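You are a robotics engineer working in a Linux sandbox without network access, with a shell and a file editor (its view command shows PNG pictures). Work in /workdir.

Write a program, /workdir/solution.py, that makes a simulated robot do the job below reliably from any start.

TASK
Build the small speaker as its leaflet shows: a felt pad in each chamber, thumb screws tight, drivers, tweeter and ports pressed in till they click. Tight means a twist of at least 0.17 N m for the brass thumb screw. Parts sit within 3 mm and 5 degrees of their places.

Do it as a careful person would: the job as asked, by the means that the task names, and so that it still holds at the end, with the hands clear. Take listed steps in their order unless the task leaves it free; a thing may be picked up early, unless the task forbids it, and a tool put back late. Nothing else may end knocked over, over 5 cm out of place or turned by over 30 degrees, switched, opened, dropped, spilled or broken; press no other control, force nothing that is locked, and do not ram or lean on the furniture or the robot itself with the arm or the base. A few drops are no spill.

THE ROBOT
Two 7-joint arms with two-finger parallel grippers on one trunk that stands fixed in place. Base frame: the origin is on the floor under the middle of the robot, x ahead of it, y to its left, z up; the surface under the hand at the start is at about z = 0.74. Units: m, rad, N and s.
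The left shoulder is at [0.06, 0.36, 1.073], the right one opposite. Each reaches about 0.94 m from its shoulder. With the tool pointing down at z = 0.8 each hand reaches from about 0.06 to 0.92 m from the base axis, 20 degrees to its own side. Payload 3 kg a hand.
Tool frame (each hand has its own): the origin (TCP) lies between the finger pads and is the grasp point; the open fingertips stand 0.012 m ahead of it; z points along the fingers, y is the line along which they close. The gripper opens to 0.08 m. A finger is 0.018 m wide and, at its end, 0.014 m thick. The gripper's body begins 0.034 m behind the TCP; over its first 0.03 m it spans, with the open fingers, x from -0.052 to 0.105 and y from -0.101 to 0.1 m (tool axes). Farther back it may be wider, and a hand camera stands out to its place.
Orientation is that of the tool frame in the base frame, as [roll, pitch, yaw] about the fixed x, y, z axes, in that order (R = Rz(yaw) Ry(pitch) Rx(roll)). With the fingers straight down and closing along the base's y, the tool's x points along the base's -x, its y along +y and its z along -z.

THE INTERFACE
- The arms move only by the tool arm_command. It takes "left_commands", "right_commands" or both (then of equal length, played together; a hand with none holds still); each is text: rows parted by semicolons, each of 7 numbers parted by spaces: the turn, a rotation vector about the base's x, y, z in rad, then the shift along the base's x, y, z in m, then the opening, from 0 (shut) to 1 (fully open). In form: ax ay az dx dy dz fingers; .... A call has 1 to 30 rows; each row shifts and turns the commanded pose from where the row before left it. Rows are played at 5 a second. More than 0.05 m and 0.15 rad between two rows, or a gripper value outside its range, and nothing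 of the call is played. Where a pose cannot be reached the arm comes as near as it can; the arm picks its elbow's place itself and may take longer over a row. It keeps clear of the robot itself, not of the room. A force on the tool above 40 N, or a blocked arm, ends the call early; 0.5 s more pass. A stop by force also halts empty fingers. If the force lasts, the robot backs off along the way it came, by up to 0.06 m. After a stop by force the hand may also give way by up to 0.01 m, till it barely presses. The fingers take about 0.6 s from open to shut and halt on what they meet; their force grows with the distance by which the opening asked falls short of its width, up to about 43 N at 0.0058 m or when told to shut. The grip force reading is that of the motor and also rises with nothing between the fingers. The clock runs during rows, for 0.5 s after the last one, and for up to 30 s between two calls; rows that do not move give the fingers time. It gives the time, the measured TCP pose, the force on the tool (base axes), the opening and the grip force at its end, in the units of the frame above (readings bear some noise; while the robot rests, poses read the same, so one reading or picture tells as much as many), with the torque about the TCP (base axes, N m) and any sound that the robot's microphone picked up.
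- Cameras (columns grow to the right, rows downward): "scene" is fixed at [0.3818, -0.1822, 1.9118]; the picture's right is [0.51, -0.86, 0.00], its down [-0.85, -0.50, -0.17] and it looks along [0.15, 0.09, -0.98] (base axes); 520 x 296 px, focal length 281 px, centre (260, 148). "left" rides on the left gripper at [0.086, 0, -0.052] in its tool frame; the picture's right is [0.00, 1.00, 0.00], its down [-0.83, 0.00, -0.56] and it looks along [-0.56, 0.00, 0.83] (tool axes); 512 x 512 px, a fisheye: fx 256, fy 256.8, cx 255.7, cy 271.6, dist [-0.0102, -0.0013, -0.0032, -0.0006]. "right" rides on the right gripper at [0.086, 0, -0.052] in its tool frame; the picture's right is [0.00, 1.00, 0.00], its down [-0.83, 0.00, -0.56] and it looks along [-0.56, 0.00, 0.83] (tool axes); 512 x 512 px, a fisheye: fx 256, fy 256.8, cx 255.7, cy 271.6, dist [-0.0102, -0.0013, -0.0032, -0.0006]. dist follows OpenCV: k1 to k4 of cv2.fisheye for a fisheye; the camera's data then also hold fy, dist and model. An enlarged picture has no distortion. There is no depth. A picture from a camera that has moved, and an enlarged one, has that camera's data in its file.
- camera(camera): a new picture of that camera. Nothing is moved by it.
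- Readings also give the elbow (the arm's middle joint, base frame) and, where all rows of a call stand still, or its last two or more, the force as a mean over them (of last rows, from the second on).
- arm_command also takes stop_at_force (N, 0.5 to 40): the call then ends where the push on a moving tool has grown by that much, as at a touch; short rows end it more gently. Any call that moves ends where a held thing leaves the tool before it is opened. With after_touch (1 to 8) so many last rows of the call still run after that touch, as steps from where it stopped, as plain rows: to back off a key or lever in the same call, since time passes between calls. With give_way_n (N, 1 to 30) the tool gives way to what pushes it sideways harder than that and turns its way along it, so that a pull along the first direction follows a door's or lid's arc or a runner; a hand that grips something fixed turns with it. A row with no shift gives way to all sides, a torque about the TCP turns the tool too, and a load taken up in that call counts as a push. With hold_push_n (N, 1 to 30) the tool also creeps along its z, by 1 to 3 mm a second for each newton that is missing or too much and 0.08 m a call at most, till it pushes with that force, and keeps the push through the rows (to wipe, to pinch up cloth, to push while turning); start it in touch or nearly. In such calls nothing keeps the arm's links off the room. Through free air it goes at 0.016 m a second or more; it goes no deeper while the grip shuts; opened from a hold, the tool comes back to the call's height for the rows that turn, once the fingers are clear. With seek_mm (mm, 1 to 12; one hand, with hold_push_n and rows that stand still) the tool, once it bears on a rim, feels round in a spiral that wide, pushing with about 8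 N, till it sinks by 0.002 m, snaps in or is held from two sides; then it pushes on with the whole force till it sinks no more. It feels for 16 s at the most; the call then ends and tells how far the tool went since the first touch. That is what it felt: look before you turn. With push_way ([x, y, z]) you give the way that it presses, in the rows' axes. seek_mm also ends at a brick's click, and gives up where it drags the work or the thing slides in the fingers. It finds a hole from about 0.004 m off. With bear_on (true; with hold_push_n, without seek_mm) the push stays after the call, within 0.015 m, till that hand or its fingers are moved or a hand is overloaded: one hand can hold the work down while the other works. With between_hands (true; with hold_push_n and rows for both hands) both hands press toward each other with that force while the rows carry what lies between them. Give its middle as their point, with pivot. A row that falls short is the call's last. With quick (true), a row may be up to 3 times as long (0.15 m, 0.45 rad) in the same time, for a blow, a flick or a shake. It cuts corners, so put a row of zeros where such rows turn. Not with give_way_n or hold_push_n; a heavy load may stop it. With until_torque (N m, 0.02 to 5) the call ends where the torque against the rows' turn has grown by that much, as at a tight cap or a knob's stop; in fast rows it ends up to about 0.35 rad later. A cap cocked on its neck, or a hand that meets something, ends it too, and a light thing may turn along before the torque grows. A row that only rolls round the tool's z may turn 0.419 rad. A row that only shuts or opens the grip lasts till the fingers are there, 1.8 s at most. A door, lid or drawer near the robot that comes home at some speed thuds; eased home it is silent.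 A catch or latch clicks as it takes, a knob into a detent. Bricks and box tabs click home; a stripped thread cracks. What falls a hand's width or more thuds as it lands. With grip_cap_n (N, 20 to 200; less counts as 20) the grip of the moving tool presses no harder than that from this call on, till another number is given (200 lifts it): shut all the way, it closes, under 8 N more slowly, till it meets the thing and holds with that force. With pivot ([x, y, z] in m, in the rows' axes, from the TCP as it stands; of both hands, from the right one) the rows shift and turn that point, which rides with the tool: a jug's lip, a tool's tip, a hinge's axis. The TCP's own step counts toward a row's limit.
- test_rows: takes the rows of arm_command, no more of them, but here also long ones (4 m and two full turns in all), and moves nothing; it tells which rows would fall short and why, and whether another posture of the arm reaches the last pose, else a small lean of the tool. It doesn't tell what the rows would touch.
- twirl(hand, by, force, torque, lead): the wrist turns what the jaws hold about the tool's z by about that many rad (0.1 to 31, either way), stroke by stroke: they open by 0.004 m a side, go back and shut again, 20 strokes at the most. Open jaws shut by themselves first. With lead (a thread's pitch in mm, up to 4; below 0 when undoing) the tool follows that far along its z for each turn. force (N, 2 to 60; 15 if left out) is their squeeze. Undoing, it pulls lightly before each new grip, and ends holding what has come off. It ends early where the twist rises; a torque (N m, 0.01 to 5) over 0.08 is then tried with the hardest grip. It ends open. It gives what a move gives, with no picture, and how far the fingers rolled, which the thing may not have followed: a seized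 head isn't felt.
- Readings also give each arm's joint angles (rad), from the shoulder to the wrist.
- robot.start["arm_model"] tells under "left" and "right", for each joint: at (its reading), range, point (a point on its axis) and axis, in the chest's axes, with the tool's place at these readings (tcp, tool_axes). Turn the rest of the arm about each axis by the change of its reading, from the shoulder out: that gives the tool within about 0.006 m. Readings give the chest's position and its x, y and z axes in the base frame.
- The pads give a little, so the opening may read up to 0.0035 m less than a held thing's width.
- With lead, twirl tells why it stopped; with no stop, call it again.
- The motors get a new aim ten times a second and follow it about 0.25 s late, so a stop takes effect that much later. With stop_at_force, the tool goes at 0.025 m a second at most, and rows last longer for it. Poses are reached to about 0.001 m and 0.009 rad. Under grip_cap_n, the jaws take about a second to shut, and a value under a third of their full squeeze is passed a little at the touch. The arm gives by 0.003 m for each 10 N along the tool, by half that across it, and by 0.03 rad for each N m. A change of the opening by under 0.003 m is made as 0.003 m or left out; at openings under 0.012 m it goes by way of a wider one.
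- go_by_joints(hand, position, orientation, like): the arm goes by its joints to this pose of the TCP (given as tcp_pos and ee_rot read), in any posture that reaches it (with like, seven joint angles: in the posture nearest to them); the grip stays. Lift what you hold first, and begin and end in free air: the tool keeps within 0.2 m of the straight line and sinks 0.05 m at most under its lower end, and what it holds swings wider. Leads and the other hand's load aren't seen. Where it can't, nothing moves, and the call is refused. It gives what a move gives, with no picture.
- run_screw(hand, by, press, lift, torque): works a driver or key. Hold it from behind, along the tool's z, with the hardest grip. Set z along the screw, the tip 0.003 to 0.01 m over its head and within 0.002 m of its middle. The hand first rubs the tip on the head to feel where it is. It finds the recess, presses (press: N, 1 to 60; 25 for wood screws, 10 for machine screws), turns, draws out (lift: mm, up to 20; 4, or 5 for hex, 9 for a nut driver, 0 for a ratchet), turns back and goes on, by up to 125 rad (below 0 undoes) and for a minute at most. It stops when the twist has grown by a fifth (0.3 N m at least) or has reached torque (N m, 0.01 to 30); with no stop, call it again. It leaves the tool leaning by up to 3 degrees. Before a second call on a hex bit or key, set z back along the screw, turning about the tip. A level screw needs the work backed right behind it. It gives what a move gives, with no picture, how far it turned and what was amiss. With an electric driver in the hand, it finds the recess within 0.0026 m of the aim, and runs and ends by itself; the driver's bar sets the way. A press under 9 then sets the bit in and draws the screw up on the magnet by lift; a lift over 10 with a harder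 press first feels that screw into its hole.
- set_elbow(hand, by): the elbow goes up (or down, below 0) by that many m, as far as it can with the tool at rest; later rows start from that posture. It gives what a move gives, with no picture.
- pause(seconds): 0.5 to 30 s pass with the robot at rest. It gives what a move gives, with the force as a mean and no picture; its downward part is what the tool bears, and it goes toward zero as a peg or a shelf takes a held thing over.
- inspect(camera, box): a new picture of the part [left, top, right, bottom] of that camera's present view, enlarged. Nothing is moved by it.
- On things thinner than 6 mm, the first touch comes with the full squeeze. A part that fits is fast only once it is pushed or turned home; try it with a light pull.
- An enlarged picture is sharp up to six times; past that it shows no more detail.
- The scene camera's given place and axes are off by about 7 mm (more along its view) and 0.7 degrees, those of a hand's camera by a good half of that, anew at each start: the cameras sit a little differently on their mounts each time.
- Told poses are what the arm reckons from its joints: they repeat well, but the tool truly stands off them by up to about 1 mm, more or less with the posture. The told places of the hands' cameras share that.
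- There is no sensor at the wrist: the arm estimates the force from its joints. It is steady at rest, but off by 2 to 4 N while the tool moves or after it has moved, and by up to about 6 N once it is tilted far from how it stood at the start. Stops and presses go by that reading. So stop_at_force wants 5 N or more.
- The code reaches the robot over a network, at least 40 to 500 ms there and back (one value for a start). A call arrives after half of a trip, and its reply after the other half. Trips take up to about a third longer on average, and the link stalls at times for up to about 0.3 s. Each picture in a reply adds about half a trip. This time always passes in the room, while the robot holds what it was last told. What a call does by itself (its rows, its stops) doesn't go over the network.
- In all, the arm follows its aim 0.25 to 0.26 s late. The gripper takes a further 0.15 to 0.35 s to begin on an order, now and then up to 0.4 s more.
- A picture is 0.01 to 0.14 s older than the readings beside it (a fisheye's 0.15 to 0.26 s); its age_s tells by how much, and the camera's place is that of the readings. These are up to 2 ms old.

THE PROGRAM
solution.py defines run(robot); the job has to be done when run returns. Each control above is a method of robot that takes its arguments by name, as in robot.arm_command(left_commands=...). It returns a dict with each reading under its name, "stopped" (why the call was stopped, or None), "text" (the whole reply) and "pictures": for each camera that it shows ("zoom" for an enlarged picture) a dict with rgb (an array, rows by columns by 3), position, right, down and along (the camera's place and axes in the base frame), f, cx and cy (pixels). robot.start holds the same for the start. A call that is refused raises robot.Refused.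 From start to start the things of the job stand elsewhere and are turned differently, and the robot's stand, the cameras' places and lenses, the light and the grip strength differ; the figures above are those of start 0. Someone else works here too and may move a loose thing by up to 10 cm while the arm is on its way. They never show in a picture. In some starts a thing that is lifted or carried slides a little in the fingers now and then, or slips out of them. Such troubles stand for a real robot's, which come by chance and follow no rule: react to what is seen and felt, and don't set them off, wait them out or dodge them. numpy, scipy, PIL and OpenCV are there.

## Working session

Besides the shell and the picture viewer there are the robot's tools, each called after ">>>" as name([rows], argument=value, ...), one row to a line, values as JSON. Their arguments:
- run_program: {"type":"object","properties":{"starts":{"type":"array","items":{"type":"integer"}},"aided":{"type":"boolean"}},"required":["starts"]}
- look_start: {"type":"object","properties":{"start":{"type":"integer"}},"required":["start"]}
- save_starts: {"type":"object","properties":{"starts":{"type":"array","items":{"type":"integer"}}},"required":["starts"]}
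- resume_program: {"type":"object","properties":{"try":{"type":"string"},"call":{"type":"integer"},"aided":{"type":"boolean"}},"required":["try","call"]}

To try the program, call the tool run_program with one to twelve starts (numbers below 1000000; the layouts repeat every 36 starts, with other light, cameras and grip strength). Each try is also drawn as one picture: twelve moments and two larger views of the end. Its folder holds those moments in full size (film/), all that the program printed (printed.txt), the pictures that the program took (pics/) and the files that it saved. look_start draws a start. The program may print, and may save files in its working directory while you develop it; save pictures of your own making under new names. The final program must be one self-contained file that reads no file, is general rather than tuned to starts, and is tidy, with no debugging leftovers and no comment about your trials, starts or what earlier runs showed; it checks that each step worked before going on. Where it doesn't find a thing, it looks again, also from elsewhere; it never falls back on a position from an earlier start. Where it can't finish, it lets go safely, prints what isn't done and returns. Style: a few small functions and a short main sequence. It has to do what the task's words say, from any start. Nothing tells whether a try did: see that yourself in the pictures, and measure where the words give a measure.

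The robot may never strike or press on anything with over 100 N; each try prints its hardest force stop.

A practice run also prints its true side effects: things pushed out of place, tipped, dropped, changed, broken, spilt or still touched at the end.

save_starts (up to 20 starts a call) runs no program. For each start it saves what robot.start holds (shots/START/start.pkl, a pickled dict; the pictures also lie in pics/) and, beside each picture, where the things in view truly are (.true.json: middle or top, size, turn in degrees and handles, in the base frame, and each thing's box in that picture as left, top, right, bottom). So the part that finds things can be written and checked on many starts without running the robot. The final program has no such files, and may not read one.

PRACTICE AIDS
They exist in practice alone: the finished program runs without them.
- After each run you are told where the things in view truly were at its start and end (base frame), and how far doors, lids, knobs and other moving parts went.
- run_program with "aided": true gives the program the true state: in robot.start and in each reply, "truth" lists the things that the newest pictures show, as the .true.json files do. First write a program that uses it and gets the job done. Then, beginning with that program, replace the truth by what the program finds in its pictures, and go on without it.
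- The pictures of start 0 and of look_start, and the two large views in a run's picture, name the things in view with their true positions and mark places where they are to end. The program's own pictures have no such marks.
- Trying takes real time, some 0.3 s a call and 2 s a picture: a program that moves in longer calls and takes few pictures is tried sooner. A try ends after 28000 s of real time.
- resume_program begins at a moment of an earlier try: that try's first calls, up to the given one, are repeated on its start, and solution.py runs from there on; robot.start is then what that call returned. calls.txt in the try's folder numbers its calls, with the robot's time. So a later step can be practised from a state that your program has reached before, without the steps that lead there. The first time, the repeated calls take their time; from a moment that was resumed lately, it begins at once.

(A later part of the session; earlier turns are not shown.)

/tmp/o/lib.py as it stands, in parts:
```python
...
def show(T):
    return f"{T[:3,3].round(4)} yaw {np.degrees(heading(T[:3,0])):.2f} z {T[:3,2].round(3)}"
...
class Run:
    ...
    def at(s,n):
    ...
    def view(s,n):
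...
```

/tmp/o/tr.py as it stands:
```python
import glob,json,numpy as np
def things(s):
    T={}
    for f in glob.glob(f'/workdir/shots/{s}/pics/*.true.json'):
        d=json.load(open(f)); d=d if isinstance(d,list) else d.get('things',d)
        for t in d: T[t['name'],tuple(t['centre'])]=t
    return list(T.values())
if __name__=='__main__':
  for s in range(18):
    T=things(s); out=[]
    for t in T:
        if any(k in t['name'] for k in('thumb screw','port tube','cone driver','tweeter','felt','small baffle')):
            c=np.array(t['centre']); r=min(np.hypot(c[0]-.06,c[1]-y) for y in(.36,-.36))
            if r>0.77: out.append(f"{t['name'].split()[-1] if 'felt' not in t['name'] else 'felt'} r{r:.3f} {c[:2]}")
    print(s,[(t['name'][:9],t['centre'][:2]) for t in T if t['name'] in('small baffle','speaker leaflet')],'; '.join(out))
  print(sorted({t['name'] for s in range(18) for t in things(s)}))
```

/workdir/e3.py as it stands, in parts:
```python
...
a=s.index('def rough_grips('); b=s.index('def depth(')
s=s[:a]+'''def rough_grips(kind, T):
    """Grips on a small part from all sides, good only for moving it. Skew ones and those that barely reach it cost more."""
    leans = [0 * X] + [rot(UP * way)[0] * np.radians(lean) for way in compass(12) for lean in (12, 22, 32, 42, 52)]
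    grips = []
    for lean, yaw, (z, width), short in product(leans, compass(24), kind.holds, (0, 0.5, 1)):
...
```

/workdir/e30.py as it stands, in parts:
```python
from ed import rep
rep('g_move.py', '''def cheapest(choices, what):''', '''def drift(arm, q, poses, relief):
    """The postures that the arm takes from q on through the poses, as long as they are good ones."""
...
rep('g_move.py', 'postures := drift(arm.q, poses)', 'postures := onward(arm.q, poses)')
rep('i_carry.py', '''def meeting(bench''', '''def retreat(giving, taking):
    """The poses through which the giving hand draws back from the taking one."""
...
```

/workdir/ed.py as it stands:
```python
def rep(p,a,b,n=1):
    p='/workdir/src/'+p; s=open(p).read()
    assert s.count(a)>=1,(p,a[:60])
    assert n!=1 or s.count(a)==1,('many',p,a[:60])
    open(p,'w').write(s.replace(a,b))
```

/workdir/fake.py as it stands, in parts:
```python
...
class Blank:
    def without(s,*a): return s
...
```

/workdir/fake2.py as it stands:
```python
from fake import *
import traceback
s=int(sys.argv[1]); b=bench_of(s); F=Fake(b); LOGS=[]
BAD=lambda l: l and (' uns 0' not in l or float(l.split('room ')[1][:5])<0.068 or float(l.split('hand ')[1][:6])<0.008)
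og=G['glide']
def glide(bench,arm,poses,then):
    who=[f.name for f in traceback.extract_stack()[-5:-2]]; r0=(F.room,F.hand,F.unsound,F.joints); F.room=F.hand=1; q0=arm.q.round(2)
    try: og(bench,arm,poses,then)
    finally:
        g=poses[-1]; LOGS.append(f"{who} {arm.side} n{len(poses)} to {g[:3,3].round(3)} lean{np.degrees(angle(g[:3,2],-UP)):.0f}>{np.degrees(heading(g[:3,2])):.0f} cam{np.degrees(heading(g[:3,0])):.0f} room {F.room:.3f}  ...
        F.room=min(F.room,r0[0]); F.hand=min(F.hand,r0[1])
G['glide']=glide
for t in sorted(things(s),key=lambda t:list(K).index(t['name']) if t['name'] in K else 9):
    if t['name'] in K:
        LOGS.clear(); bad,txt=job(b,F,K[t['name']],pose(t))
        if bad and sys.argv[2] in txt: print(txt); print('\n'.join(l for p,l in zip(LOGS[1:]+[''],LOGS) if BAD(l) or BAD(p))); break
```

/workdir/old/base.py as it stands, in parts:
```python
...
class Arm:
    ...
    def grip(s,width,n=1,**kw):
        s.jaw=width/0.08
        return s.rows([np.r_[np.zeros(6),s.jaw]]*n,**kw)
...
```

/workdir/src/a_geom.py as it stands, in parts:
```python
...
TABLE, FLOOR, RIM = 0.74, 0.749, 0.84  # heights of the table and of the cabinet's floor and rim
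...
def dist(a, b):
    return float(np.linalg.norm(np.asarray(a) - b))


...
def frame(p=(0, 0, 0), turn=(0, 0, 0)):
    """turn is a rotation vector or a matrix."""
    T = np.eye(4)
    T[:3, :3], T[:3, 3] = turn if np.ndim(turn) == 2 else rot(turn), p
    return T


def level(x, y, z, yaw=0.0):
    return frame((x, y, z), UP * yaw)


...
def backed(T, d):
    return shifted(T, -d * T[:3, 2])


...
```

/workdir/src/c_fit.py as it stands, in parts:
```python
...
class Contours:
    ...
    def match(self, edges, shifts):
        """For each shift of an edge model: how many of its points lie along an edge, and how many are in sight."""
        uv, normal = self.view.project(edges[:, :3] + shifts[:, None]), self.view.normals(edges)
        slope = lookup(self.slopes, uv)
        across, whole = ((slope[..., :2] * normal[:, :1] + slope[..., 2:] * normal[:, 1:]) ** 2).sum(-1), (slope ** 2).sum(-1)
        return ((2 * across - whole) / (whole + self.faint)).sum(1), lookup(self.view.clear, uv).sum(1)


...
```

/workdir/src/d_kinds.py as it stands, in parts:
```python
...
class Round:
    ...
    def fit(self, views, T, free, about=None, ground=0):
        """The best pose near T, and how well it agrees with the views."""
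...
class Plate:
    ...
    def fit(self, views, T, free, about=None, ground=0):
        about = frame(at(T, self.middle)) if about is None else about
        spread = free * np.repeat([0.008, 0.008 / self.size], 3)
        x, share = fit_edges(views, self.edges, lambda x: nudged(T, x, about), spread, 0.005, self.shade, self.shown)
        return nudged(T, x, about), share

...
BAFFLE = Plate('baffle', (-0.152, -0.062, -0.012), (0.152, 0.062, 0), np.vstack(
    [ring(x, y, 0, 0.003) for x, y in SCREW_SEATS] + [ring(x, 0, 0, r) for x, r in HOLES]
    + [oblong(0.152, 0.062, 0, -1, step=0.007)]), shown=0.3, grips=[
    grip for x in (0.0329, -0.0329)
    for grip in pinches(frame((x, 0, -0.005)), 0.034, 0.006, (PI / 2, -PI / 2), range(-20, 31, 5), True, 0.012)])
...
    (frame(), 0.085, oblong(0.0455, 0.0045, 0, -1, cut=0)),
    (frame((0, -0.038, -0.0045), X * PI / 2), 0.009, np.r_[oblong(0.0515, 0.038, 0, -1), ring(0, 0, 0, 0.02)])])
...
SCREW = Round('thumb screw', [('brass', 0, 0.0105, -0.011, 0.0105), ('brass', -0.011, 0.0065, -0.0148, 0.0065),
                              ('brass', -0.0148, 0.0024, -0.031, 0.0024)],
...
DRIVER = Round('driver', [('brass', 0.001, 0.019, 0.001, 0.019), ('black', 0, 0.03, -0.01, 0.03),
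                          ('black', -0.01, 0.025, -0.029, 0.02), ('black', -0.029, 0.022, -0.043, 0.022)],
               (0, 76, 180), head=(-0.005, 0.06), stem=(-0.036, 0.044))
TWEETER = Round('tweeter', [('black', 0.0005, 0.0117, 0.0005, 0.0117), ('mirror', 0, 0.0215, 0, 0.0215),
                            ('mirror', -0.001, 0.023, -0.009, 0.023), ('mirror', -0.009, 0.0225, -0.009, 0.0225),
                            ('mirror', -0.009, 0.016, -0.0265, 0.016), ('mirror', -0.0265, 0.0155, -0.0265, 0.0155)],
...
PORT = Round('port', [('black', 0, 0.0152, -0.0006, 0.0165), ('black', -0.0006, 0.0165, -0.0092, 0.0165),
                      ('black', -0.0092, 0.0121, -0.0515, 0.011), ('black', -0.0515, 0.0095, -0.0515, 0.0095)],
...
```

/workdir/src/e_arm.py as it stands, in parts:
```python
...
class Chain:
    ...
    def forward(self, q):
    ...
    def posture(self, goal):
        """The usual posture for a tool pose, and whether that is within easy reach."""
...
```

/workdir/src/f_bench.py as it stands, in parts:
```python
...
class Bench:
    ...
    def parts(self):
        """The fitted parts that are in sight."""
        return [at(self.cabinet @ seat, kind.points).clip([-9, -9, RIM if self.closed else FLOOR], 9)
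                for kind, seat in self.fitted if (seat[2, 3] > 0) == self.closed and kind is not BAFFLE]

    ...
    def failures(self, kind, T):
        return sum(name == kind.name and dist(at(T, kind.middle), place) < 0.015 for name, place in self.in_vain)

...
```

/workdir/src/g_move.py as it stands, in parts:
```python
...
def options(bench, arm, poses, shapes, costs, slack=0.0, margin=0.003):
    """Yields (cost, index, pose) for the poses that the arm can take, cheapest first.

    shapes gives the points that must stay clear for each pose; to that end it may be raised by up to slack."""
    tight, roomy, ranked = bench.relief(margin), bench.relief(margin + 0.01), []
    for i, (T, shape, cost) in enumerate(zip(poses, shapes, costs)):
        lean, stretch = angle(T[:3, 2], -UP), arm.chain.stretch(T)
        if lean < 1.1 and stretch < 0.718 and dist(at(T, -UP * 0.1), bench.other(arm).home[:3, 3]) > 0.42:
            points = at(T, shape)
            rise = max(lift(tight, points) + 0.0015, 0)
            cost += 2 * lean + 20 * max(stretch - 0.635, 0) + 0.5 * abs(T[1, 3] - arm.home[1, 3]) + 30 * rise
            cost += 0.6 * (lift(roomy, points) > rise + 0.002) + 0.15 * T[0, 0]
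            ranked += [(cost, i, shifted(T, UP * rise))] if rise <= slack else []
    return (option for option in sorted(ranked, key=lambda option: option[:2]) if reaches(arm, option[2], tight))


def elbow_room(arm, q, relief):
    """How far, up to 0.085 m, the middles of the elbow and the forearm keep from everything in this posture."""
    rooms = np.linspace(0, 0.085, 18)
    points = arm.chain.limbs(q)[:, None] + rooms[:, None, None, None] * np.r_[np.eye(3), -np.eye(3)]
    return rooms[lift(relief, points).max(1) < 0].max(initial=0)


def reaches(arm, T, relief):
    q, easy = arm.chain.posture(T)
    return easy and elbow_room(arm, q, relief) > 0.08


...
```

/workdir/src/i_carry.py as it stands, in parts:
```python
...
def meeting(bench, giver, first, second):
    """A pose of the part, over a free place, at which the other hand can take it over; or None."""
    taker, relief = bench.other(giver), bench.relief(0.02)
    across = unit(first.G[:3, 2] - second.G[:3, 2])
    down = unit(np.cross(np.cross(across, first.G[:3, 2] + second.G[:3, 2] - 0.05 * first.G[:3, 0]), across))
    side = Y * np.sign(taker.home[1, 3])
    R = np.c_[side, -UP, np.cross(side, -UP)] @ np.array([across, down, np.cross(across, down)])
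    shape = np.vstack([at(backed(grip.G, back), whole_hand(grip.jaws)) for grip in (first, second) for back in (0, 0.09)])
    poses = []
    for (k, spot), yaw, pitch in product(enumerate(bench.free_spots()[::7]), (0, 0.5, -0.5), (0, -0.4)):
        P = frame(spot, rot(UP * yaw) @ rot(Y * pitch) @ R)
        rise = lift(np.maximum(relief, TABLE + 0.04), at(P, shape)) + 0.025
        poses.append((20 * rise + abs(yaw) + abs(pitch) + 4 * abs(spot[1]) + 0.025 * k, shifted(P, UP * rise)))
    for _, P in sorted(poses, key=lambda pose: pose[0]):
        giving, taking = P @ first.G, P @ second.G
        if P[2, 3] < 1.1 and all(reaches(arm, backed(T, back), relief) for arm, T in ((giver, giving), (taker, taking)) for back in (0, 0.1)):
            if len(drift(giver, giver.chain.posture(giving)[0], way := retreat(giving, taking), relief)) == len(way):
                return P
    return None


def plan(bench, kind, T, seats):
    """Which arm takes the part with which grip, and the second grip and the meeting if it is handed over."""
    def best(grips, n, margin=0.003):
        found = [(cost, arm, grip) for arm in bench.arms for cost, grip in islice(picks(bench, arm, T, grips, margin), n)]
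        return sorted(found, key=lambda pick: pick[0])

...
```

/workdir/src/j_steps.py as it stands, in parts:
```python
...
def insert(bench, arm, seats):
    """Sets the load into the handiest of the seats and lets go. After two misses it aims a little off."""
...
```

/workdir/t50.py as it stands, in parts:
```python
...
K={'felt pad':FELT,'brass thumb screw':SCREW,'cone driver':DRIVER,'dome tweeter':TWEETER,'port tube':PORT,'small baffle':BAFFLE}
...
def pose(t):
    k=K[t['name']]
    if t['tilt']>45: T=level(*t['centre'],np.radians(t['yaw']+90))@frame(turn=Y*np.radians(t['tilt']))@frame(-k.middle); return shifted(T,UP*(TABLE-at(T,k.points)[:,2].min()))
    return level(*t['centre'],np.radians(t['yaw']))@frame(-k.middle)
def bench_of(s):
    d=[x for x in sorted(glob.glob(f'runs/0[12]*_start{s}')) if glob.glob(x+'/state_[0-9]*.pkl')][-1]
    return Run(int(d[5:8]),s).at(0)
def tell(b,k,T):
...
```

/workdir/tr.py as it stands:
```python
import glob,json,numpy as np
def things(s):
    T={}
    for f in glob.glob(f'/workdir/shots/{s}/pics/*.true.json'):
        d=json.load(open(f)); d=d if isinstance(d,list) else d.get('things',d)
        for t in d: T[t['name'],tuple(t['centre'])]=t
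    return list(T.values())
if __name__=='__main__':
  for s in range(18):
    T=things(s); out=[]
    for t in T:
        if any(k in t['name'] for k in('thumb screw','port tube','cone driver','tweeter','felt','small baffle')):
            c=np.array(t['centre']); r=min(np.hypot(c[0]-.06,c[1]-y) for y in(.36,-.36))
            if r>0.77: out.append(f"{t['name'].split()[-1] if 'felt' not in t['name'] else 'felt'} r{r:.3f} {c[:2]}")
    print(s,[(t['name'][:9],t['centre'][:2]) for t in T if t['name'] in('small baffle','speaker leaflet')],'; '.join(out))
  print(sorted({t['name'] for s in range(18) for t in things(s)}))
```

```bash
cd /workdir && cat t77.py; cat src/d_kinds.py
```

```text
from t50 import *
b=bench_of(12); k=PORT; T=pose(dict(name='port tube',centre=[0.938,-0.225,0.755],yaw=105,tilt=83)); print(show(T))
b.clutter[np.linalg.norm(MAP[...,:2]-at(T,k.middle)[:2],axis=2)<0.06]=False; b.leads={}
own=np.vstack([x for x in b.tall if x[:,1].max()<0.4]); print(own.min(0),own.max(0))
arm=b.arms[1]; R=b.relief(0.001); res=[]
for g in rough_grips(k,T):
    P=T@g.G; w=arm.chain.stretch(P)
    if w<0.725:
        ls=[lift(R,at(P,h)) for h in hand(g.jaws)]
        res.append((max(ls),w,np.degrees(angle(P[:3,2],-UP)),np.degrees(heading(P[:3,2])),np.degrees(heading(P[:3,0])),g.jaws,int(np.argmax(ls)),g.cost,P))
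res.sort(key=lambda r:r[0])
for r in res[:10]: q,e=arm.chain.posture(r[-1]); print(np.round(r[:8],3),r[-1][:3,3].round(3),e,elbow_room(arm,q,R))
# ---------------------------------------------------------------- kinds of things
# A thing's frame lies in its top, with z up as it sits in the speaker.

# How freely a fit may shift and turn a thing that lies flat, that lies anyhow, and that is in the fingers.
FLAT, FREE, HELD = np.array([[1, 1, 0.02, 0.02, 0.02, 1], [1, 1, 1, 1, 1, 1], [1, 0.3, 1, 0.1, 1, 0.01]])

# G is the tool's pose in the part's frame and jaws the opening before the grip.
# With a final grip the part can be put in its seat.
Grip = namedtuple('Grip', 'G width jaws final cost')


def pinches(T, width, depth, yaws, leans, final=False, play=0.02):
    """Grips on the origin of T, which lies this deep ahead of the TCP."""
    return [Grip(T @ backed(tool(0, yaw, np.radians(lean)), depth), width, min(width + play, 0.08),
                 final and lean > -25, final * abs(lean) / 115) for lean in leans for yaw in yaws]


class Round:
    """A turned part. Its profile lists (stuff, z, radius, z, radius) for each piece; at tilts it can rest."""

    def __init__(self, name, profile, tilts, head, stem=None, good=0.9):
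        self.name, self.profile, self.tilts, self.good, self.turns = name, profile, np.radians(tilts), good, compass(24)
        self.pieces = [(stuff, np.r_[circle(a, ra), circle(b, rb)]) for stuff, a, ra, b, rb in profile]
        self.points = np.vstack([hoop for _, ends in self.pieces for hoop in np.linspace(*np.split(ends, 2), 6)])
        self.length = -self.points[:, 2].min()
        self.holds = [head, stem, (0.005 - self.length, stem[1])] if stem else [head]  # (z, width) of the places to grip it
        self.middle = -UP * self.length / 2
        self.size = np.linalg.norm(self.points - self.middle, axis=1).max()
        self.grips = pinches(frame(UP * head[0]), head[1], 0.006, self.turns, range(-50, 41, 10), True)
        if stem:
            self.grips += pinches(frame(UP * stem[0]), stem[1], 0.004, self.turns, range(150, 301, 15))

    def bodies(self, T):
        return [at(T, self.points)]

    def fit(self, views, T, free, about=None, ground=0):
        """The best pose near T, and how well it agrees with the views."""
        middle = at(T, self.middle)
        about = frame(middle) if about is None else about
        patches = [Patch(v, middle, self.size * 1.2 + 0.008, ground) for v in views]
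        steps = free * (free > 0.25) * np.repeat([0.003, 0.003 / self.size], 3)
        moved = nudged(T, climb(lambda x: sum(p.score(self.pieces, nudged(T, x, about)) for p in patches), steps), about)
        agree, seen, area = np.array([(0, 0, 2)] + [p.tally(self.pieces, moved) for p in patches]).T
        return frame(moved[:3, 3], rot(swing(T[:3, 2], moved[:3, 2])) @ T[:3, :3]), agree.sum() / max(seen.sum(), 0.6 * area.max())

    def outline(self, T, eye):
        """The rims and flanks of the part at T that can be seen from the eye, as an edge model."""
        eye, rims = at(inv(T), eye), np.array([piece[1:] for piece in self.profile]).reshape(-1, 2)
        edges = [ring(0, 0, z, r, 0, n=36) for z, r in rims]
        for _, a, ra, b, rb in self.profile:
            if a - b > 0.003 and abs(graze := (rb + (ra - rb) / (a - b) * (eye[2] - b)) / np.hypot(*eye[:2])) < 1:
                for out in (rot(UP * (heading(eye) + side * np.arccos(graze))) @ X for side in (1, -1)):
                    edges.append(line(out * ra + UP * a, out * rb + UP * b, step=0.002))
        edges = np.vstack(edges)
        x, y, z = np.linspace(edges[:, :3], edges[:, :3] + 0.07 * unit(eye - edges[:, :3]), 71)[1:].T
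        return turned(edges[(np.hypot(x, y) > np.interp(z, *rims[::-1].T, 0, 0) - 0.0002).all(1)], T)

    def in_hand(self, view, T, about, ground):
        """Like fit, for a part that may have slid in the jaws of the tool at about."""
        return slide(view, lambda *where: (edges := self.outline(*where))[edges[:, 2] > ground], T, about)

    def guesses(self, views, plane, half):
        """Likely poses on a level plane, or sunk into a hole in it."""
        points = grid(shifted(plane, UP * self.length * 0.4), half, 0.003)
        likeness, total = 0, 1e-6
        for view in views:
            signs, clear = view.signs(points, blur=15)
            like = np.max([signs.get(stuff, -clear) for stuff, _ in self.pieces], 0).clip(0)
            likeness, total = likeness + like * view.worth(points) ** 2, total + clear * view.worth(points) ** 2
        near, far = (cv2.GaussianBlur(likeness / total, (0, 0), k * self.size / 0.003) for k in (0.4, 1.2))
        for i in peaks(near - far - 0.04, 16, 5):
            spot = np.r_[points[i][:2], plane[2, 3]]
            for tilt in self.tilts:
                for yaw in compass(8 if np.sin(tilt) > 0.2 else 1):
                    T = level(0, 0, 0, yaw) @ frame(turn=Y * tilt) @ frame(-self.middle)
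                    yield shifted(T, spot - UP * at(T, self.points)[:, 2].min())
            if spot[2] > TABLE + 0.02:
                yield frame(spot + UP * 0.014)


class Plate:
    """A thing with straight edges, in a box from low to high. Its faces list the ways that it may lie:
    the turn from upright, the height of its top face over the ground, and that face's edges."""

    def __init__(self, name, low, high, edges, faces=None, grips=(), good=0.55, shade='light', shown=0.6):
        self.name, self.edges, self.grips, self.good, self.shade, self.shown = name, edges, list(grips), good, shade, shown
        self.low, self.high, self.points, self.turns, self.tilts = low, high, block(low, high), compass(2), [0]
        self.holds = []
        self.middle, self.size, self.length = np.add(low, high) / 2, dist(low, high) / 2, -low[2]
        self.faces = faces or [(frame(), self.length, edges)]

    def bodies(self, T):
        return tiles(T, self.low, self.high)

    def fit(self, views, T, free, about=None, ground=0):
        about = frame(at(T, self.middle)) if about is None else about
        spread = free * np.repeat([0.008, 0.008 / self.size], 3)
        x, share = fit_edges(views, self.edges, lambda x: nudged(T, x, about), spread, 0.005, self.shade, self.shown)
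        return nudged(T, x, about), share

    def in_hand(self, view, T, about, ground):
        moves = [0 * HELD] + [way * size * np.eye(6)[k] for k, size in ((0, 0.006), (2, 0.006), (4, 0.2)) for way in (1, -1)]
        fits = [self.fit([view], nudged(T, move, about), HELD, about) for move in moves]
        return max(fits, key=lambda fit: fit[1] + 0.06 * (fit is fits[0]))

    def guesses(self, views, plane, half):
        for lying, height, edges in self.faces:
            yaws = np.arange(0, PI, 0.003 / self.size)
            for T in sweep(views, edges, shifted(plane, UP * height), half, yaws, self.shade):
                yield T @ lying


def brace_edges():
    corners = np.array([[0.0455, 0.038], [0.0515, 0.032]])
    half = np.r_[corners, corners[::-1] * [1, -1]]
    outline = np.insert(np.r_[half, -half], 1, 0, axis=1) - UP * 0.038
    edges = [turned(ring(0, 0, 0.0045, 0.02, 0), frame(-UP * 0.038, X * side * PI / 2)) for side in (1, -1)]
    for a, b in zip(outline, np.roll(outline, -1, 0)):
        out = unit(np.cross(b - a, Y))
        edges += [line(a + side * 0.0045, b + side * 0.0045, face=unit(0.5 * side + out), step=0.006) for side in (Y, -Y)]
        edges += [line(end - Y * 0.003, end + Y * 0.003, face=out, step=0.0014) for end in (a, b)]
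    return np.vstack(edges)


def brace_grips():
    """Across its top edge, or from either face through the window."""
    grips = pinches(frame(-UP * 0.006), 0.009, 0, compass(2), range(-20, 31, 10), True)
    for x, side in product((0.036, -0.036), (1, -1)):
        grips += pinches(frame((x, 0, -0.038), X * side * PI / 2), 0.0315, 0.009, (PI / 2, -PI / 2), (0, 15), play=0.014)
    return grips


SCREW_SEATS = [(x * 0.131, y * 0.041) for x, y in ((1, 1), (1, -1), (-1, -1), (-1, 1))]
HOLES = [(0, 0.0215), (0.074, 0.029), (-0.074, 0.029), (0.1275, 0.016), (-0.1275, 0.016)]  # place, gasket radius

CABINET = Plate('cabinet', (-0.16, -0.07, -0.1), (0.16, 0.07, 0), np.vstack(
    [ring(x, y, -0.012, 0.0028) for x, y in SCREW_SEATS]
    + [oblong(0.1426, 0.0527, -0.012, 1, cut=0.026), oblong(0.1531, 0.0632, 0, 1, wall=-1),
       oblong(0.1531, 0.0632, -0.012, -1, wall=-1)]), good=0.72, shown=0.4,
    faces=[(frame(), 0.1, np.vstack([oblong(0.15, 0.06, 0, 0) + RED, oblong(0.145, 0.055, 0, 0) + RED, oblong(0.162, 0.072, 0, 0) - RED]
                                    + [ring(x, y, 0, 0.005, 0) - RED / 2 for x, y in SCREW_SEATS]))])
BAFFLE = Plate('baffle', (-0.152, -0.062, -0.012), (0.152, 0.062, 0), np.vstack(
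    [ring(x, y, 0, 0.003) for x, y in SCREW_SEATS] + [ring(x, 0, 0, r) for x, r in HOLES]
    + [oblong(0.152, 0.062, 0, -1, step=0.007)]), shown=0.3, grips=[
    grip for x in (0.0329, -0.0329)
    for grip in pinches(frame((x, 0, -0.005)), 0.034, 0.006, (PI / 2, -PI / 2), range(-20, 31, 5), True, 0.012)])
BRACE = Plate('brace', (-0.0515, -0.0045, -0.076), (0.0515, 0.0045, 0), brace_edges(), grips=brace_grips(), faces=[
    (frame(), 0.085, oblong(0.0455, 0.0045, 0, -1, cut=0)),
    (frame((0, -0.038, -0.0045), X * PI / 2), 0.009, np.r_[oblong(0.0515, 0.038, 0, -1), ring(0, 0, 0, 0.02)])])
HOLDER = Plate('holder', (-0.085, -0.0425, -0.025), (0.085, 0.0425, 0), oblong(0.085, 0.0425, 0, -1), good=0.75)
LEAFLET = Plate('leaflet', (-0.21, 0, 0), (0.21, 0.002, 0.002), np.vstack(
    [line(-X * 0.21, X * 0.21, Y, step=0.008)] + [line(s * 0.21, s * 0.21 + [0, -0.05, 0.1], s) for s in (X, -X)]), shade='warmth')

FELT = Round('felt pad', [('grey', 0, 0.027, 0, 0.027), ('black', 0, 0.027, -0.02, 0.027)],
             (0, 90), head=(-0.01, 0.054))
SCREW = Round('thumb screw', [('brass', 0, 0.0105, -0.011, 0.0105), ('brass', -0.011, 0.0065, -0.0148, 0.0065),
                              ('brass', -0.0148, 0.0024, -0.031, 0.0024)],
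              (90, 69, 180), head=(-0.005, 0.022), stem=(-0.0265, 0.005), good=0.68)
DRIVER = Round('driver', [('brass', 0.001, 0.019, 0.001, 0.019), ('black', 0, 0.03, -0.01, 0.03),
                          ('black', -0.01, 0.025, -0.029, 0.02), ('black', -0.029, 0.022, -0.043, 0.022)],
               (0, 76, 180), head=(-0.005, 0.06), stem=(-0.036, 0.044))
TWEETER = Round('tweeter', [('black', 0.0005, 0.0117, 0.0005, 0.0117), ('mirror', 0, 0.0215, 0, 0.0215),
                            ('mirror', -0.001, 0.023, -0.009, 0.023), ('mirror', -0.009, 0.0225, -0.009, 0.0225),
                            ('mirror', -0.009, 0.016, -0.0265, 0.016), ('mirror', -0.0265, 0.0155, -0.0265, 0.0155)],
                (0, 67, 180), head=(-0.005, 0.046), stem=(-0.024, 0.033), good=0.8)
PORT = Round('port', [('black', 0, 0.0152, -0.0006, 0.0165), ('black', -0.0006, 0.0165, -0.0092, 0.0165),
                      ('black', -0.0092, 0.0121, -0.0515, 0.011), ('black', -0.0515, 0.0095, -0.0515, 0.0095)],
             (83, 0, 180), head=(-0.004, 0.034), stem=(-0.033, 0.024), good=0.85)


def distinct(kind, found):
    """Of (merit, pose) pairs that lie at one place only the best; best first."""
    kept = []
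    for merit, T in sorted(found, key=lambda pair: -pair[0]):
        if all(dist(at(T, kind.middle), at(other, kind.middle)) > max(0.02, kind.size / 2) for _, other in kept):
            kept.append((merit, T))
    return kept


def find(kind, views, plane, half):
    """All that looks like this kind on a level plane, as (merit, pose), best first."""
    return distinct(kind, [kind.fit(best_views(views, at(T, kind.middle)), T, FLAT, ground=plane[2, 3])[::-1]
                           for T in kind.guesses(views, plane, half)])
```

```bash
cd /workdir && cat > t80.py <<'EOF'
from t50 import *
s=int(sys.argv[1]); k=K[sys.argv[2]]; c=[float(x) for x in sys.argv[3:5]]+[0.755]
b=bench_of(s); own=np.vstack([x for x in b.tall if x[:,1].max()<0.4]); print(own.min(0),own.max(0))
for yaw in range(0,360,30):
    T=pose(dict(name=sys.argv[2],centre=c,yaw=yaw,tilt=float(sys.argv[5]))); print(yaw,tell(b,k,T),end=' | ',flush=True)
EOF
python3 -c "
from tr import things
print([(t['name'],t['centre'],t['yaw'],t['tilt']) for t in things(11) if 'port' in t['name']])"; python3 t80.py 11 "port tube" 0.886 -0.258 83
```

```text
[('port tube', [0.825, -0.34, 0.755], -47.0, 83), ('port tube', [0.917, -0.223, 0.755], 6.0, 83)]
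[ 0.833  -0.1719  0.74  ] [1.0352 0.2531 1.02  ]
0 r pass lean17 w0.703 | 30 r rough lean12 w0.709 jaws0.043 mid[21, -4, 6] 3s | 60 r rough lean20 w0.681 jaws0.045 mid[-19, 6, 14] 3s | 90 r rough lean27 w0.660 jaws0.043 mid[-17, -4, 15] 3s | 120 r rough lean12 w0.698 jaws0.042 mid[-20, 0, 10] 3s | 150 r rough lean12 w0.702 jaws0.042 mid[-21, 1, 8] 3s | 180 r rough lean12 w0.712 jaws0.042 mid[-22, 1, 6] 3s | 210 r rough lean20 w0.712 jaws0.043 mid[-18, 6, 4] 3s | 240 r rough lean12 w0.712 jaws0.067 mid[-3, 2, 6] 4s | 270 r rough lean20 w0.671 jaws0.035 mid[-22, -4, 13] 4s | 300 r rough lean12 w0.697 jaws0.032 mid[-20, 0, 7] 3s | 330 r pass lean17 w0.698 | 
```

```bash
cd /workdir && python3 t80.py 11 "port tube" 0.917 -0.223 83
```

```text
[ 0.833  -0.1719  0.74  ] [1.0352 0.2531 1.02  ]
0 NONE | 30 NONE | 60 r rough lean27 w0.712 jaws0.066 mid[-1, 1, 16] 3s | 90 r rough lean27 w0.711 jaws0.042 mid[-24, -12, 18] 3s | 120 r rough lean27 w0.689 jaws0.042 mid[-26, 0, 23] 3s | 150 r relay lean43 w0.713 | 180 NONE | 210 NONE | 240 NONE | 270 NONE | 300 NONE | 330 NONE | 
```

```bash
cd /workdir && python3 fake2.py 14 "fell short" | cut -c1-260
```

```text
thumb  rL lP !! the left arm fell short j6 ROOM 0.128 hand 0.056 uns6
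['job', 'look_round', 'look_from'] left n8 to [0.526 0.2   0.938] lean0>0 cam180 room 0.789 hand 0.656 uns 0 j0 [-0.37 -0.03  0.41  2.49  0.02  0.68  0.03]->[-0.23  0.04  0.56  2.4  -0.04  0.7   0.36]
['<module>', 'job', 'pick'] left n25 to [0.428 0.288 0.807] lean15>-45 cam45 room 0.789 hand 0.656 uns 2 j0 [-0.23  0.04  0.56  2.4  -0.04  0.7   0.36]->[-0.    0.2   0.36  2.71  1.48  0.04 -3.48]
```

```bash
cd /workdir && cat > t81.py <<'EOF'
from t50 import *
b=bench_of(14); a=b.arms[0]; c=a.chain
print(c.low,c.high)
import fake
EOF
cat fake3.py | head -30; python3 - <<'EOF'
import os; os.chdir('/workdir')
import sys; sys.path.insert(0,'.')
from t50 import *
b=bench_of(14); a=b.arms[0]; c=a.chain
print(c.low,c.high)
q=np.array([-0.,0.2,0.36,2.71,1.48,0.04,-3.48]); T=c.forward(q)[0]; print(show(T)); print(c.posture(T)); print(c.posture(backed(T,-0.05)))
EOF
```

```text
from fake import *
s=int(sys.argv[1]); b=bench_of(s); F=Fake(b); LOGS=[]
oa,oj=F.arm_command,F.go_by_joints
def wrapc(f,name):
    def g(**k):
        r0=F.room; F.room=1; r=f(**k); side='left' if k.get('left_commands') or k.get('hand')=='left' else 'right'
        if side=='right': LOGS.append(f"{name} {sys._getframe(3).f_code.co_name}/{sys._getframe(4).f_code.co_name}/{sys._getframe(5).f_code.co_name} p{r['right_tcp_pos'].round(3)} q{F.q['right'].round(2)} room {F.room:.3f}")
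        F.room=min(F.room,r0); return r
    return g
F.arm_command=wrapc(oa,'cmd'); F.go_by_joints=wrapc(oj,'JNT')
for t in sorted(things(s),key=lambda t:list(K).index(t['name']) if t['name'] in K else 9):
    if t['name'] in K:
        LOGS.clear(); bad,txt=job(b,F,K[t['name']],pose(t))
        if F.room<0.055:
            i=min(range(len(LOGS)),key=lambda i:float(LOGS[i].split()[-1])); print(txt); print('\n'.join(LOGS[max(i-7,0):i+3])); break
[-2.7423 -1.6079 -2.7423  0.65   -2.7423 -0.456  -3.2477] [2.7423 1.6079 2.7423 2.9169 2.7423 3.0041 1.6769]
[0.4286 0.2889 0.8079] yaw 45.39 z [ 0.186 -0.183 -0.965]
(array([ 0.2954,  0.1885,  0.07  ,  2.7062,  1.5194,  0.0927, -3.4952]), np.False_)
(array([-0.1504,  0.4313,  0.161 ,  2.7847, -0.4401, -0.283 , -1.9241]), np.True_)
```

```bash
cd /workdir && cat > e31.py <<'EOF'
from ed import rep
rep('g_move.py', "    return (option for option in sorted(ranked, key=lambda option: option[:2]) if reaches(arm, option[2], tight))",
 "    return (option for option in sorted(ranked, key=lambda option: option[:2]) if reaches(arm, option[2], tight, 0.05))")
rep('g_move.py', '''def reaches(arm, T, relief):
    q, easy = arm.chain.posture(T)
    return easy and elbow_room(arm, q, relief) > 0.08
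''', '''def reaches(arm, T, relief, back):
    """Whether the arm can take this pose, and the one so far back from it."""
    postures = (arm.chain.posture(pose) for pose in (T, backed(T, back)))
    return all(easy and elbow_room(arm, q, relief) > 0.08 for q, easy in postures)
''')
rep('i_carry.py', "all(reaches(arm, backed(T, back), relief) for arm, T in ((giver, giving), (taker, taking)) for back in (0, 0.1)):",
 "reaches(giver, giving, relief, 0.1) and reaches(taker, taking, relief, 0.1):")
rep('i_carry.py', '''    def best(grips, n, margin=0.003):
''', '''    failures, dice = bench.failures(kind, T), np.random.default_rng(len(bench.in_vain))

    def best(grips, n, margin=0.003):
        grips = [grip._replace(cost=grip.cost + failures * dice.random()) for grip in grips]  # not the same way again
''')
EOF
python3 e31.py && ./build.sh && (python3 fake.py 14 1 4 & python3 fake.py 9 15 12; wait)
```

```text
1642 solution.py
9 40s thumb  rP y-0.10z0.90 j3 | thumb  rL rP y-0.10z0.89 j6 | thumb  rP y-0.10z0.89 j5 | thumb  rP y-0.14z0.87 j4 | driver rF j2 | port rP y-0.10z0.89 j3 | port rP y-0.10z0.89 j7
14 64s thumb  rL rP y0.10z0.87 j9 | thumb  rP y0.10z0.87 j5 | thumb  rL lP y0.10z0.87 j3 | thumb  rL rP y0.10z0.87 j3 ROOM 0.079 hand 0.056 uns3 | driver lF j3 ROOM 0.107 hand 0.056 uns21 | driver rF j1 | port rP y0.00z0.88 j1 | port rL rP y0.00z0.87 j5
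15 55s thumb  rP y-0.16z0.87 j1 | thumb  rP y-0.16z0.87 j6 | thumb  lL rP y0.00z0.87 j8 | thumb  rP y0.00z0.87 j4 | driver lF j3 | driver rF j2 | port rL rP y0.06z0.88 j6 | port rP y0.06z0.88 j4
1 36s thumb  rP y-0.10z0.88 j2 | thumb  rP y-0.18z0.87 j2 ROOM 0.072 hand -0.001 uns0 | thumb  rP y-0.18z0.87 j5 | thumb  rP y-0.18z0.87 j6 ROOM 0.092 hand -0.001 uns0 | driver lF j4 | driver rF j4 | tweete rF j1 | port rP y-0.14z0.89 j1 ROOM 0.088 hand 0.004 uns0 | port rP y-0.14z0.88 j4
12 46s thumb  rP y0.04z0.87 j3 ROOM 0.117 hand 0.058 uns3 | thumb  rP y0.04z0.87 j2 | thumb  lL rP y0.02z0.87 j5 | thumb  rP y0.10z0.87 j4 | port rL rP y0.04z0.88 j4 | port rP y-0.04z0.88 j5 | baffle lF j4
4 48s thumb  rP y0.00z0.87 j2 | thumb  rP y0.00z0.87 j2 | thumb  lP y0.00z0.87 j2 | thumb  rL rP y0.00z0.87 j0 | driver rF j1 | port rP y-0.06z0.88 j1 | port rL rP y-0.06z0.88 j5
```

```bash
cd /workdir && cat t68.py; cat src/c_fit.py | sed -n 1,202p
```

```text
from held import *
name,ctx=sys.argv[1],sys.argv[2]
C=[c for c in pickle.load(open('held.pkl','rb')) if c['kind'].endswith(name) and c['ctx'] in ctx and c['run']>=21]
k=K[C[0]['kind']]
def err(c,T): return np.r_[(at(inv(c['tool'])@T,k.middle)-c['truth'])*1000, np.degrees(angle(T[:3,2],UP))-c['tilt']]
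R=[]
for c in C:
    v=view_of(c); T=c['tool']@c['held']; T1,m=slide(v,k.outline,T,c['tool']); R.append(np.r_[err(c,T),err(c,T1),m,1000*(inv(c["tool"])@T1)[1,3]])
R=np.array(R); bad=(np.linalg.norm(R[:,4:7],axis=1)>2.5)|(np.abs(R[:,7])>5)
print(sys.argv[1:],'n',len(R),'bad',bad.sum(),'mean',R[~bad,4:8].mean(0).round(1),'sd',R[~bad,4:8].std(0).round(1),'good merits',np.percentile(R[~bad,8],[0,10,50]).round(2))
for c,r in list(zip(np.array(C)[bad],R[bad]))[:14]: print('  ',c['run'],c['start'],c['call'],c['ctx'],r[:4].round().astype(int),r[4:8].round().astype(int),r[8].round(2))
# ---------------------------------------------------------------- flat things, by their edges
# An edge model has one row for each point: its place, the way the edge runs, the way to its bright
# side (zero if either side may be), and the normal of a face that must be in sight for it to show.

RED = np.eye(12)[8]  # added to a row, it asks for a red surface there instead of an edge


def line(a, b, bright=(0, 0, 0), face=UP, step=0.004):
    run = np.subtract(b, a)
    n = max(2, int(np.linalg.norm(run) / step))
    return np.c_[a + np.outer((np.arange(n) + 0.5) / n, run), np.tile(np.r_[unit(run), bright, face], (n, 1))]


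def ring(x, y, z, radius, bright=1, n=None):
    """bright is 1 for a bright outside and -1 for a bright inside."""
    out = circle(0, 1, n or 12 + 4 * int(radius / 0.004))
    return np.c_[out * radius + [x, y, z], np.cross(UP, out), bright * out, np.tile(UP, (len(out), 1))]


def oblong(hx, hy, z, bright, cut=0.003, wall=0, step=0.004):
    """wall is -1 for the edge of a wall that faces inward."""
    sides = []
    for out, h, half in ((X, hx, Y * (hy - cut)), (Y, hy, X * (hx - cut))):
        for way in (out, -out):
            middle = way * h + UP * z
            sides.append(line(middle - half, middle + half, way * bright, way * wall if wall else UP, step))
    return np.vstack(sides)


def turned(edges, T):
    return np.c_[at(T, edges[:, :3]), (edges[:, 3:].reshape(-1, 3) @ T[:3, :3].T).reshape(-1, 9)]


def edge_hits(view, edges, reach, shade):
    """Looks for each edge within reach: which are in sight, which are found, where, their normals, and how many face the view."""
    points, run, bright, face = np.split(edges, 4, axis=1)
    uv, normal = view.project(points), view.normals(edges)
    across = np.cross(run, unit(view.eye - points))
    across = np.where(bright.any(1)[:, None], bright, unit(across))
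    scale = (normal * (view.project(points + 1e-3 * across) - uv)).sum(1) * 1e3
    normal *= np.sign(scale)[:, None]
    steps = np.linspace(-1, 1, 25)
    s = steps * np.maximum(reach * np.abs(scale), 1.5)[:, None]
    P, d = uv[:, None] + s[..., None] * normal[:, None], 0.7 * normal[:, None]
    rise = lookup(view.shade[shade], P + d) - lookup(view.shade[shade], P - d)
    rise = np.where(bright.any(1)[:, None], rise, np.abs(rise))
    i, k = np.arange(len(uv)), np.argmax(rise * (1 - 0.3 * steps ** 2), 1)
    weight = np.clip(rise - 0.7 * rise[i, k, None], 0, None) * (np.abs(s - s[i, k, None]) < 2)
    offset = (weight * s).sum(1) / np.maximum(weight.sum(1), 1e-9)
    facing = (face * unit(view.eye - points)).sum(1) > 0.12
    seen = facing & (lookup(view.clear, uv[None])[0] > 0.99)
    return seen, seen & (rise[i, k] > 5) & (k > 0) & (k < 24), uv + offset[:, None] * normal, normal, facing.sum()


def fit_edges(views, edges, place, spread, reach, shade='light', shown=0.6):
    """Fits the numbers x of the pose place(x), each likely within its spread of 0.

    Returns x and the share of the edges in sight that were found where the fit puts them.
    At least the share shown of the edges counts as in sight."""
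    x, spread = np.zeros(len(spread)), np.array(spread)
    if not views:
        return x, 0
    for reach in np.geomspace(reach, 0.0015, 4):
        placed = turned(edges, place(x))
        hits = [edge_hits(v, placed, reach, shade) for v in views]

        def misses(x):
            points = at(place(x), edges[:, :3])
            return np.concatenate([((v.project(points[ok]) - uv[ok]) * n[ok]).sum(1) for v, (_, ok, uv, n, _) in zip(views, hits)])

        soft = max(0.4, reach * 300)
        x = least_squares(lambda x: np.r_[soft * np.arctan(misses(x) / soft), 0.3 * x / spread], x, x_scale=spread, max_nfev=12).x
    return x, (np.abs(misses(x)) < 1).sum() / max(sum(hit[0].sum() for hit in hits), shown * hits[0][4], 20)


def sweep(views, edges, plane, half, yaws, shade, step=0.002):
    """The poses on a level plane where the edges match the views best."""
    r = int(np.hypot(*edges[:, :2].T).max() / step) + 1
    points = grid(plane, np.add(half, r * step), step)
    evidence, total = np.zeros(points.shape), 1e-6
    for view in views:
        image, (signs, clear) = view.sample(view.shade[shade], points), view.signs(points)
        slope = np.dstack([cv2.Sobel(image, -1, 1, 0), cv2.Sobel(image, -1, 0, 1)])
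        weight = (cv2.erode(clear, np.ones((3, 3))) * view.worth(points))[..., None]
        evidence += weight * np.dstack([slope / (np.linalg.norm(slope, axis=2)[..., None] + 60), signs['red'] + 1])
        total = total + weight
    evidence, points = cv2.GaussianBlur((evidence / total).astype(np.float32), (0, 0), 1), points[r:-r, r:-r]
    best, best_yaw = np.zeros(points.shape[:2], np.float32), 0
    for yaw in yaws:
        placed, stencil = turned(edges, level(0, 0, 0, yaw)), np.zeros((2 * r + 1, 2 * r + 1, 3), np.float32)
        np.add.at(stencil, tuple((placed[:, 1::-1] / step + r).round().astype(int).T), placed[:, 6:9])
        score = cv2.matchTemplate(evidence, stencil, cv2.TM_CCORR)
        best, best_yaw = np.maximum(score, best), np.where(score > best, yaw, best_yaw)
    return [frame(points[i], plane[:3, :3] @ rot(UP * best_yaw[i])) for i in peaks(best, 5, 5)]


# ---------------------------------------------------------------- round things, by their outlines

def looks(stuff, points, eye, up):
    """How a piece looks from the eye. Polished metal is grey where it mirrors the ceiling, and anything elsewhere."""
    yield stuff, points
    if stuff == 'mirror':
        ray = unit(points - eye)
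        normal = unit(points * [1, 1, 0]) if np.ptp(points[:, 2]) else -np.sign(ray * UP)
        slant = (ray * normal).sum(1, keepdims=True)
        if (lit := (slant[:, 0] < 0) & ((ray - 2 * slant * normal) @ up > 0.2)).any():
            yield 'grey', points[lit]


class Patch:
    """What one view shows round a point, as a small picture without distortion. The ground hides what is below it."""
    HALF = 80

    def __init__(self, view, point, half, ground=0):
        T, self.ground = along(point, point - view.eye), [-9, -9, ground]
        self.signs, _ = view.signs(grid(T, half, half / self.HALF))
        self.eye, self.axes, self.focal = view.eye, T[:3, :3], dist(point, view.eye) * self.HALF / half

    def paint(self, pieces, T):
        """A mask for each stuff of the pieces, which are listed from tail to head."""
        eye = at(inv(T), self.eye)
        labels, stuffs = np.zeros((2 * self.HALF + 1,) * 2, np.uint8), [None]
        for piece in sorted(pieces, key=lambda piece: -abs(piece[1][:, 2].mean() - eye[2])):
            for stuff, points in looks(*piece, eye, T[2, :3]):
                c = (np.maximum(at(T, points), self.ground) - self.eye) @ self.axes
                hull = cv2.convexHull((16 * (c[:, :2] / c[:, 2:] * self.focal + self.HALF)).astype(np.int32))
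                stuffs += [stuff] * (stuff not in stuffs)
                cv2.fillConvexPoly(labels, hull, stuffs.index(stuff), shift=4)
        return {stuff: labels == k for k, stuff in enumerate(stuffs) if stuff in self.signs}, labels

    def score(self, pieces, T):
        return sum(self.signs[stuff][mask].sum() for stuff, mask in self.paint(pieces, T)[0].items())

    def tally(self, pieces, T):
        """Pixels that agree with the pose less those that do not (in a band round it, too), those in sight, and all."""
        masks, labels = self.paint(pieces, T)
        band = (cv2.dilate(labels, np.ones((15, 15))) > 0) & (labels == 0)
        signs = np.concatenate([self.signs[stuff][mask] for stuff, mask in masks.items()])
        spill = np.max([self.signs[stuff][band] for stuff in masks], 0).clip(0)
        return signs.sum() - spill.sum(), np.count_nonzero(signs), len(signs)


class Contours:
    """The edges in a view, blurred by so many pixels; those fainter than given count little."""

    def __init__(self, view, blur, faint):
        tint, self.view, self.faint = cv2.GaussianBlur(view.tint[..., ::2].copy(), (0, 0), blur), view, faint
        self.slopes = np.dstack([cv2.Sobel(tint, -1, 1, 0), cv2.Sobel(tint, -1, 0, 1)]) * view.clear[..., None]

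    def match(self, edges, shifts):
        """For each shift of an edge model: how many of its points lie along an edge, and how many are in sight."""
        uv, normal = self.view.project(edges[:, :3] + shifts[:, None]), self.view.normals(edges)
        slope = lookup(self.slopes, uv)
        across, whole = ((slope[..., :2] * normal[:, :1] + slope[..., 2:] * normal[:, 1:]) ** 2).sum(-1), (slope ** 2).sum(-1)
        return ((2 * across - whole) / (whole + self.faint)).sum(1), lookup(self.view.clear, uv).sum(1)


def trace(views, outline, T):
    """The pose level with T whose outline best follows the edges in the views, and how well it does."""
    shifts = grid(frame(), 0.003, 0.0006).reshape(-1, 3)
    matches = [Contours(view, 0.7, 0.15).match(outline(T, view.eye), shifts) for view in views]
    hits, seen = np.sum(matches + [np.zeros((2, len(shifts)))], 0)
    merits = hits / (seen + 35) - 10 * np.linalg.norm(shifts, axis=1)
    return shifted(T, shifts[merits.argmax()]), merits.max()


def slide(view, outline, T, about):
    """Tries all the ways in which a part at T can have slid between the jaws of the tool at about.

    Returns the pose whose outline best follows the edges in the view, and how well it does."""
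    contours, full = Contours(view, 2.5, 0.022), len(outline(T, view.eye))

    def merits(shifts, turn):
        hits, seen = contours.match(outline(nudged(T, np.r_[0, 0, 0, 0, turn, 0], about), view.eye), shifts @ about[:3, :3].T)
        return 1.6 * hits / (seen + 0.3 * full) - 4.9 * np.linalg.norm(shifts[:, ::2], axis=1) - 0.125 * abs(turn)

    shift, turn = -Y * (inv(about) @ T)[1, 3], 0
    for far, aside, wide, n, m in ((0.012, 0.0024, 0.73, 25, 29), (0.0015, 0.0008, 0.05, 10, 7)):
        steps, turns = np.linspace(-far, far, n), turn + np.linspace(-wide, wide, m)
        shifts = shift + np.array(list(product(steps, np.linspace(-aside, aside, 5), steps)))
        table = np.array([merits(shifts, turn) for turn in turns])
        i, j = np.unravel_index(table.argmax(), table.shape)
        turn, shift = turns[i], shifts[j]
    return nudged(T, np.r_[shift, 0, turn, 0], about), table.max()


def climb(score, steps):
    """Pattern search for the numbers with the best score; the steps are halved after each round."""
    x = np.zeros(len(steps))
    best = score(x)
    for size in 0.5 ** np.arange(4):
        moves = [sign * size * step for step in np.diag(steps) if step.any() for sign in (1, -1)]
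        for _ in range(12):
            start = x
            for move in moves:
                if (tried := score(x + move)) > best:
                    x, best = x + move, tried
            if x is start:
                break
    return x
```

```bash
cd /workdir && cat > t82.py <<'EOF'
from lib import *
import re
KN={k.name:k for k in (SCREW,DRIVER,TWEETER,PORT,BRACE,BAFFLE)}
out={}
for s in map(int,sys.argv[1:]):
    R=Run(22,s); last=None; seat=None; cab=None
    for l in R.log:
        if m:=re.match(r'  #(\d+) inspect',l): last=int(m[1])
        if l.startswith('> finished'): seat=np.array(l.split('[')[1].split(']')[0].split(),float)
        if m:=re.match(r'< sight \S+ \w+ \[(.*?)\] yaw (\S+)',l): cab=level(*np.array(m[1].split(),float),np.radians(float(m[2])))
        if m:=re.match(r'  fit hover (.*?) merit (\S+)',l):
            k=KN[m[1]]
            if not isinstance(k,Round): continue
            b=R.at(last); b.cabinet=cab; b.closed=True; T=cab@frame(seat)
            v=R.view(last); seen,merit=k.fit([v.without(*b.parts())],T,FLAT,about=T,ground=RIM)
            out.setdefault(k.name,[]).append(f"{s}:{m[2]}>{merit:.2f}/{1000*dist(seen[:3,3],T[:3,3]):.0f}")
for k,v in out.items(): print(k,' '.join(v))
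EOF
(python3 t82.py 0 2 11 12 16 17 4 1 9 14 15 > o1.txt 2>&1 &  for k in screw port; do python3 t68.py $k IH; done > o2.txt 2>&1; wait); cat o1.txt o2.txt
```

```text
thumb screw 0:0.95>0.96/2 0:0.87>0.91/5 0:0.83>0.82/27 0:0.93>0.96/3 0:0.73>0.77/0 0:0.96>0.95/2 0:0.94>0.96/1 0:0.94>0.95/1 2:0.95>0.96/2 2:0.94>0.95/2 2:0.93>0.90/2 2:0.95>0.95/2 11:0.96>0.96/1 11:0.95>0.95/1 11:0.94>0.93/2 11:0.96>0.95/2 12:0.96>0.95/2 12:0.00>0.00/51 12:0.95>0.96/1 12:0.46>0.51/9 12:0.95>0.96/2 12:0.59>0.64/10 12:0.95>0.96/1 16:0.95>0.96/2 16:0.94>0.96/1 16:0.94>0.96/1 16:0.95>0.95/2 17:0.95>0.96/2 17:0.96>0.95/2 17:0.95>0.95/2 17:0.95>0.96/2 4:0.94>0.96/3 4:0.92>0.97/17 1:0.96>0.96/1 1:0.95>0.96/2 1:0.97>0.95/2 1:0.95>0.95/2 9:0.95>0.96/3 9:0.95>0.95/2 9:0.97>0.95/2 15:0.56>0.61/3 15:0.95>0.95/2 15:0.96>0.96/2 15:0.96>0.96/1 15:0.95>0.95/2
driver 0:0.91>0.91/0 0:0.92>0.92/1 2:0.92>0.92/0 2:0.91>0.91/1 11:0.85>0.85/0 11:0.89>0.89/0 12:0.91>0.91/0 12:0.91>0.91/1 16:0.91>0.91/1 16:0.93>0.93/1 17:0.91>0.91/1 17:0.92>0.92/0 1:0.87>0.87/0 1:0.90>0.90/0 15:-0.12>-0.16/5 15:-0.20>-0.20/14
tweeter 0:0.97>0.97/0 2:0.92>0.91/1 11:0.89>0.90/0 12:0.87>0.88/1 16:0.98>0.99/2 17:0.87>0.87/1
port 0:0.86>0.82/1 0:0.86>0.82/1 2:0.97>0.91/2 2:0.92>0.95/0 11:0.89>0.84/2 11:0.89>0.94/1 12:0.85>0.80/1 12:0.86>0.81/1 16:0.84>0.88/1 16:0.88>0.89/0 17:0.85>0.80/1 17:0.87>0.81/2
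['screw', 'IH'] n 114 bad 55 mean [-0.8  0.2 -0.6 -0. ] sd [0.7 0.7 0.5 0.9] good merits [0.38 0.61 0.85]
   21 13 292 H [-1  0 -5 -7] [ -4  -1  -4 -28] 0.36
   21 13 384 H [-1 -4  0  0] [-7  0  2 -6] 0.38
   21 13 458 H [-1 -3  0  0] [-5 -3 -2 24] 0.41
   21 13 543 H [ 1 -4  1 -3] [ 7 -4  5 -1] 0.33
   21 13 591 H [-2 -1  0  0] [-11   1  -2  18] 0.46
   21 6 253 H [-3  1  1  0] [-5  0  2 -6] 0.47
   21 6 279 I [-6 -1  6 -3] [-3  0  1  3] 0.66
   21 6 337 H [-1  1  1 -5] [ -4   1  -3 -23] 0.36
   21 6 408 H [-3  0 -1  0] [-5 -2  0 -3] 0.38
   21 6 453 H [-2  1  2  0] [ 3  2 -2 -3] 0.4
   21 6 512 H [-2  0  0  0] [-4 -1  0 -6] 0.44
   22 0 194 H [-2  1  0  0] [ 0  4 -2  3] 0.37
   22 0 238 H [-1  0 -1  1] [-10   0   9  -1] 0.27
   22 0 305 I [-1  1 -2 -1] [-3  1  0 -1] 0.77
['port', 'IH'] n 66 bad 12 mean [-0.3  0.2 -0.7  0.6] sd [1.  0.6 0.7 1.4] good merits [0.77 0.84 0.9 ]
   21 13 910 H [ 3  1  1 -2] [ 2  0 -2  0] 0.92
   21 6 673 H [ 7  0 -1 -5] [ 2 -1 -1  2] 0.91
   22 0 660 H [ 8  1  0 -1] [ 2  1 -1  3] 0.91
   22 0 683 I [-4  0  3 -2] [-3  1  0 -1] 0.87
   22 11 577 I [-4  0 10  1] [-3 -1  5  2] 0.9
   22 16 465 I [-3  1  2 -1] [-2  2  3 -1] 0.93
   22 16 472 I [ -7   1   7 -12] [-3  1  4 -2] 0.86
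   22 16 539 I [ 0  1 -2 -1] [ 0  0 -3  1] 0.92
   22 2 639 I [-3 -1  2 -3] [-3 -1  1 -2] 0.9
   22 2 675 H [  6   1  -1 -11] [ 2  0 -2  1] 0.94
   22 2 698 I [-6 -2  8  0] [-1  0  3  2] 0.82
   22 2 712 I [-7 -2 10  0] [-2 -1  4  2] 0.8
```

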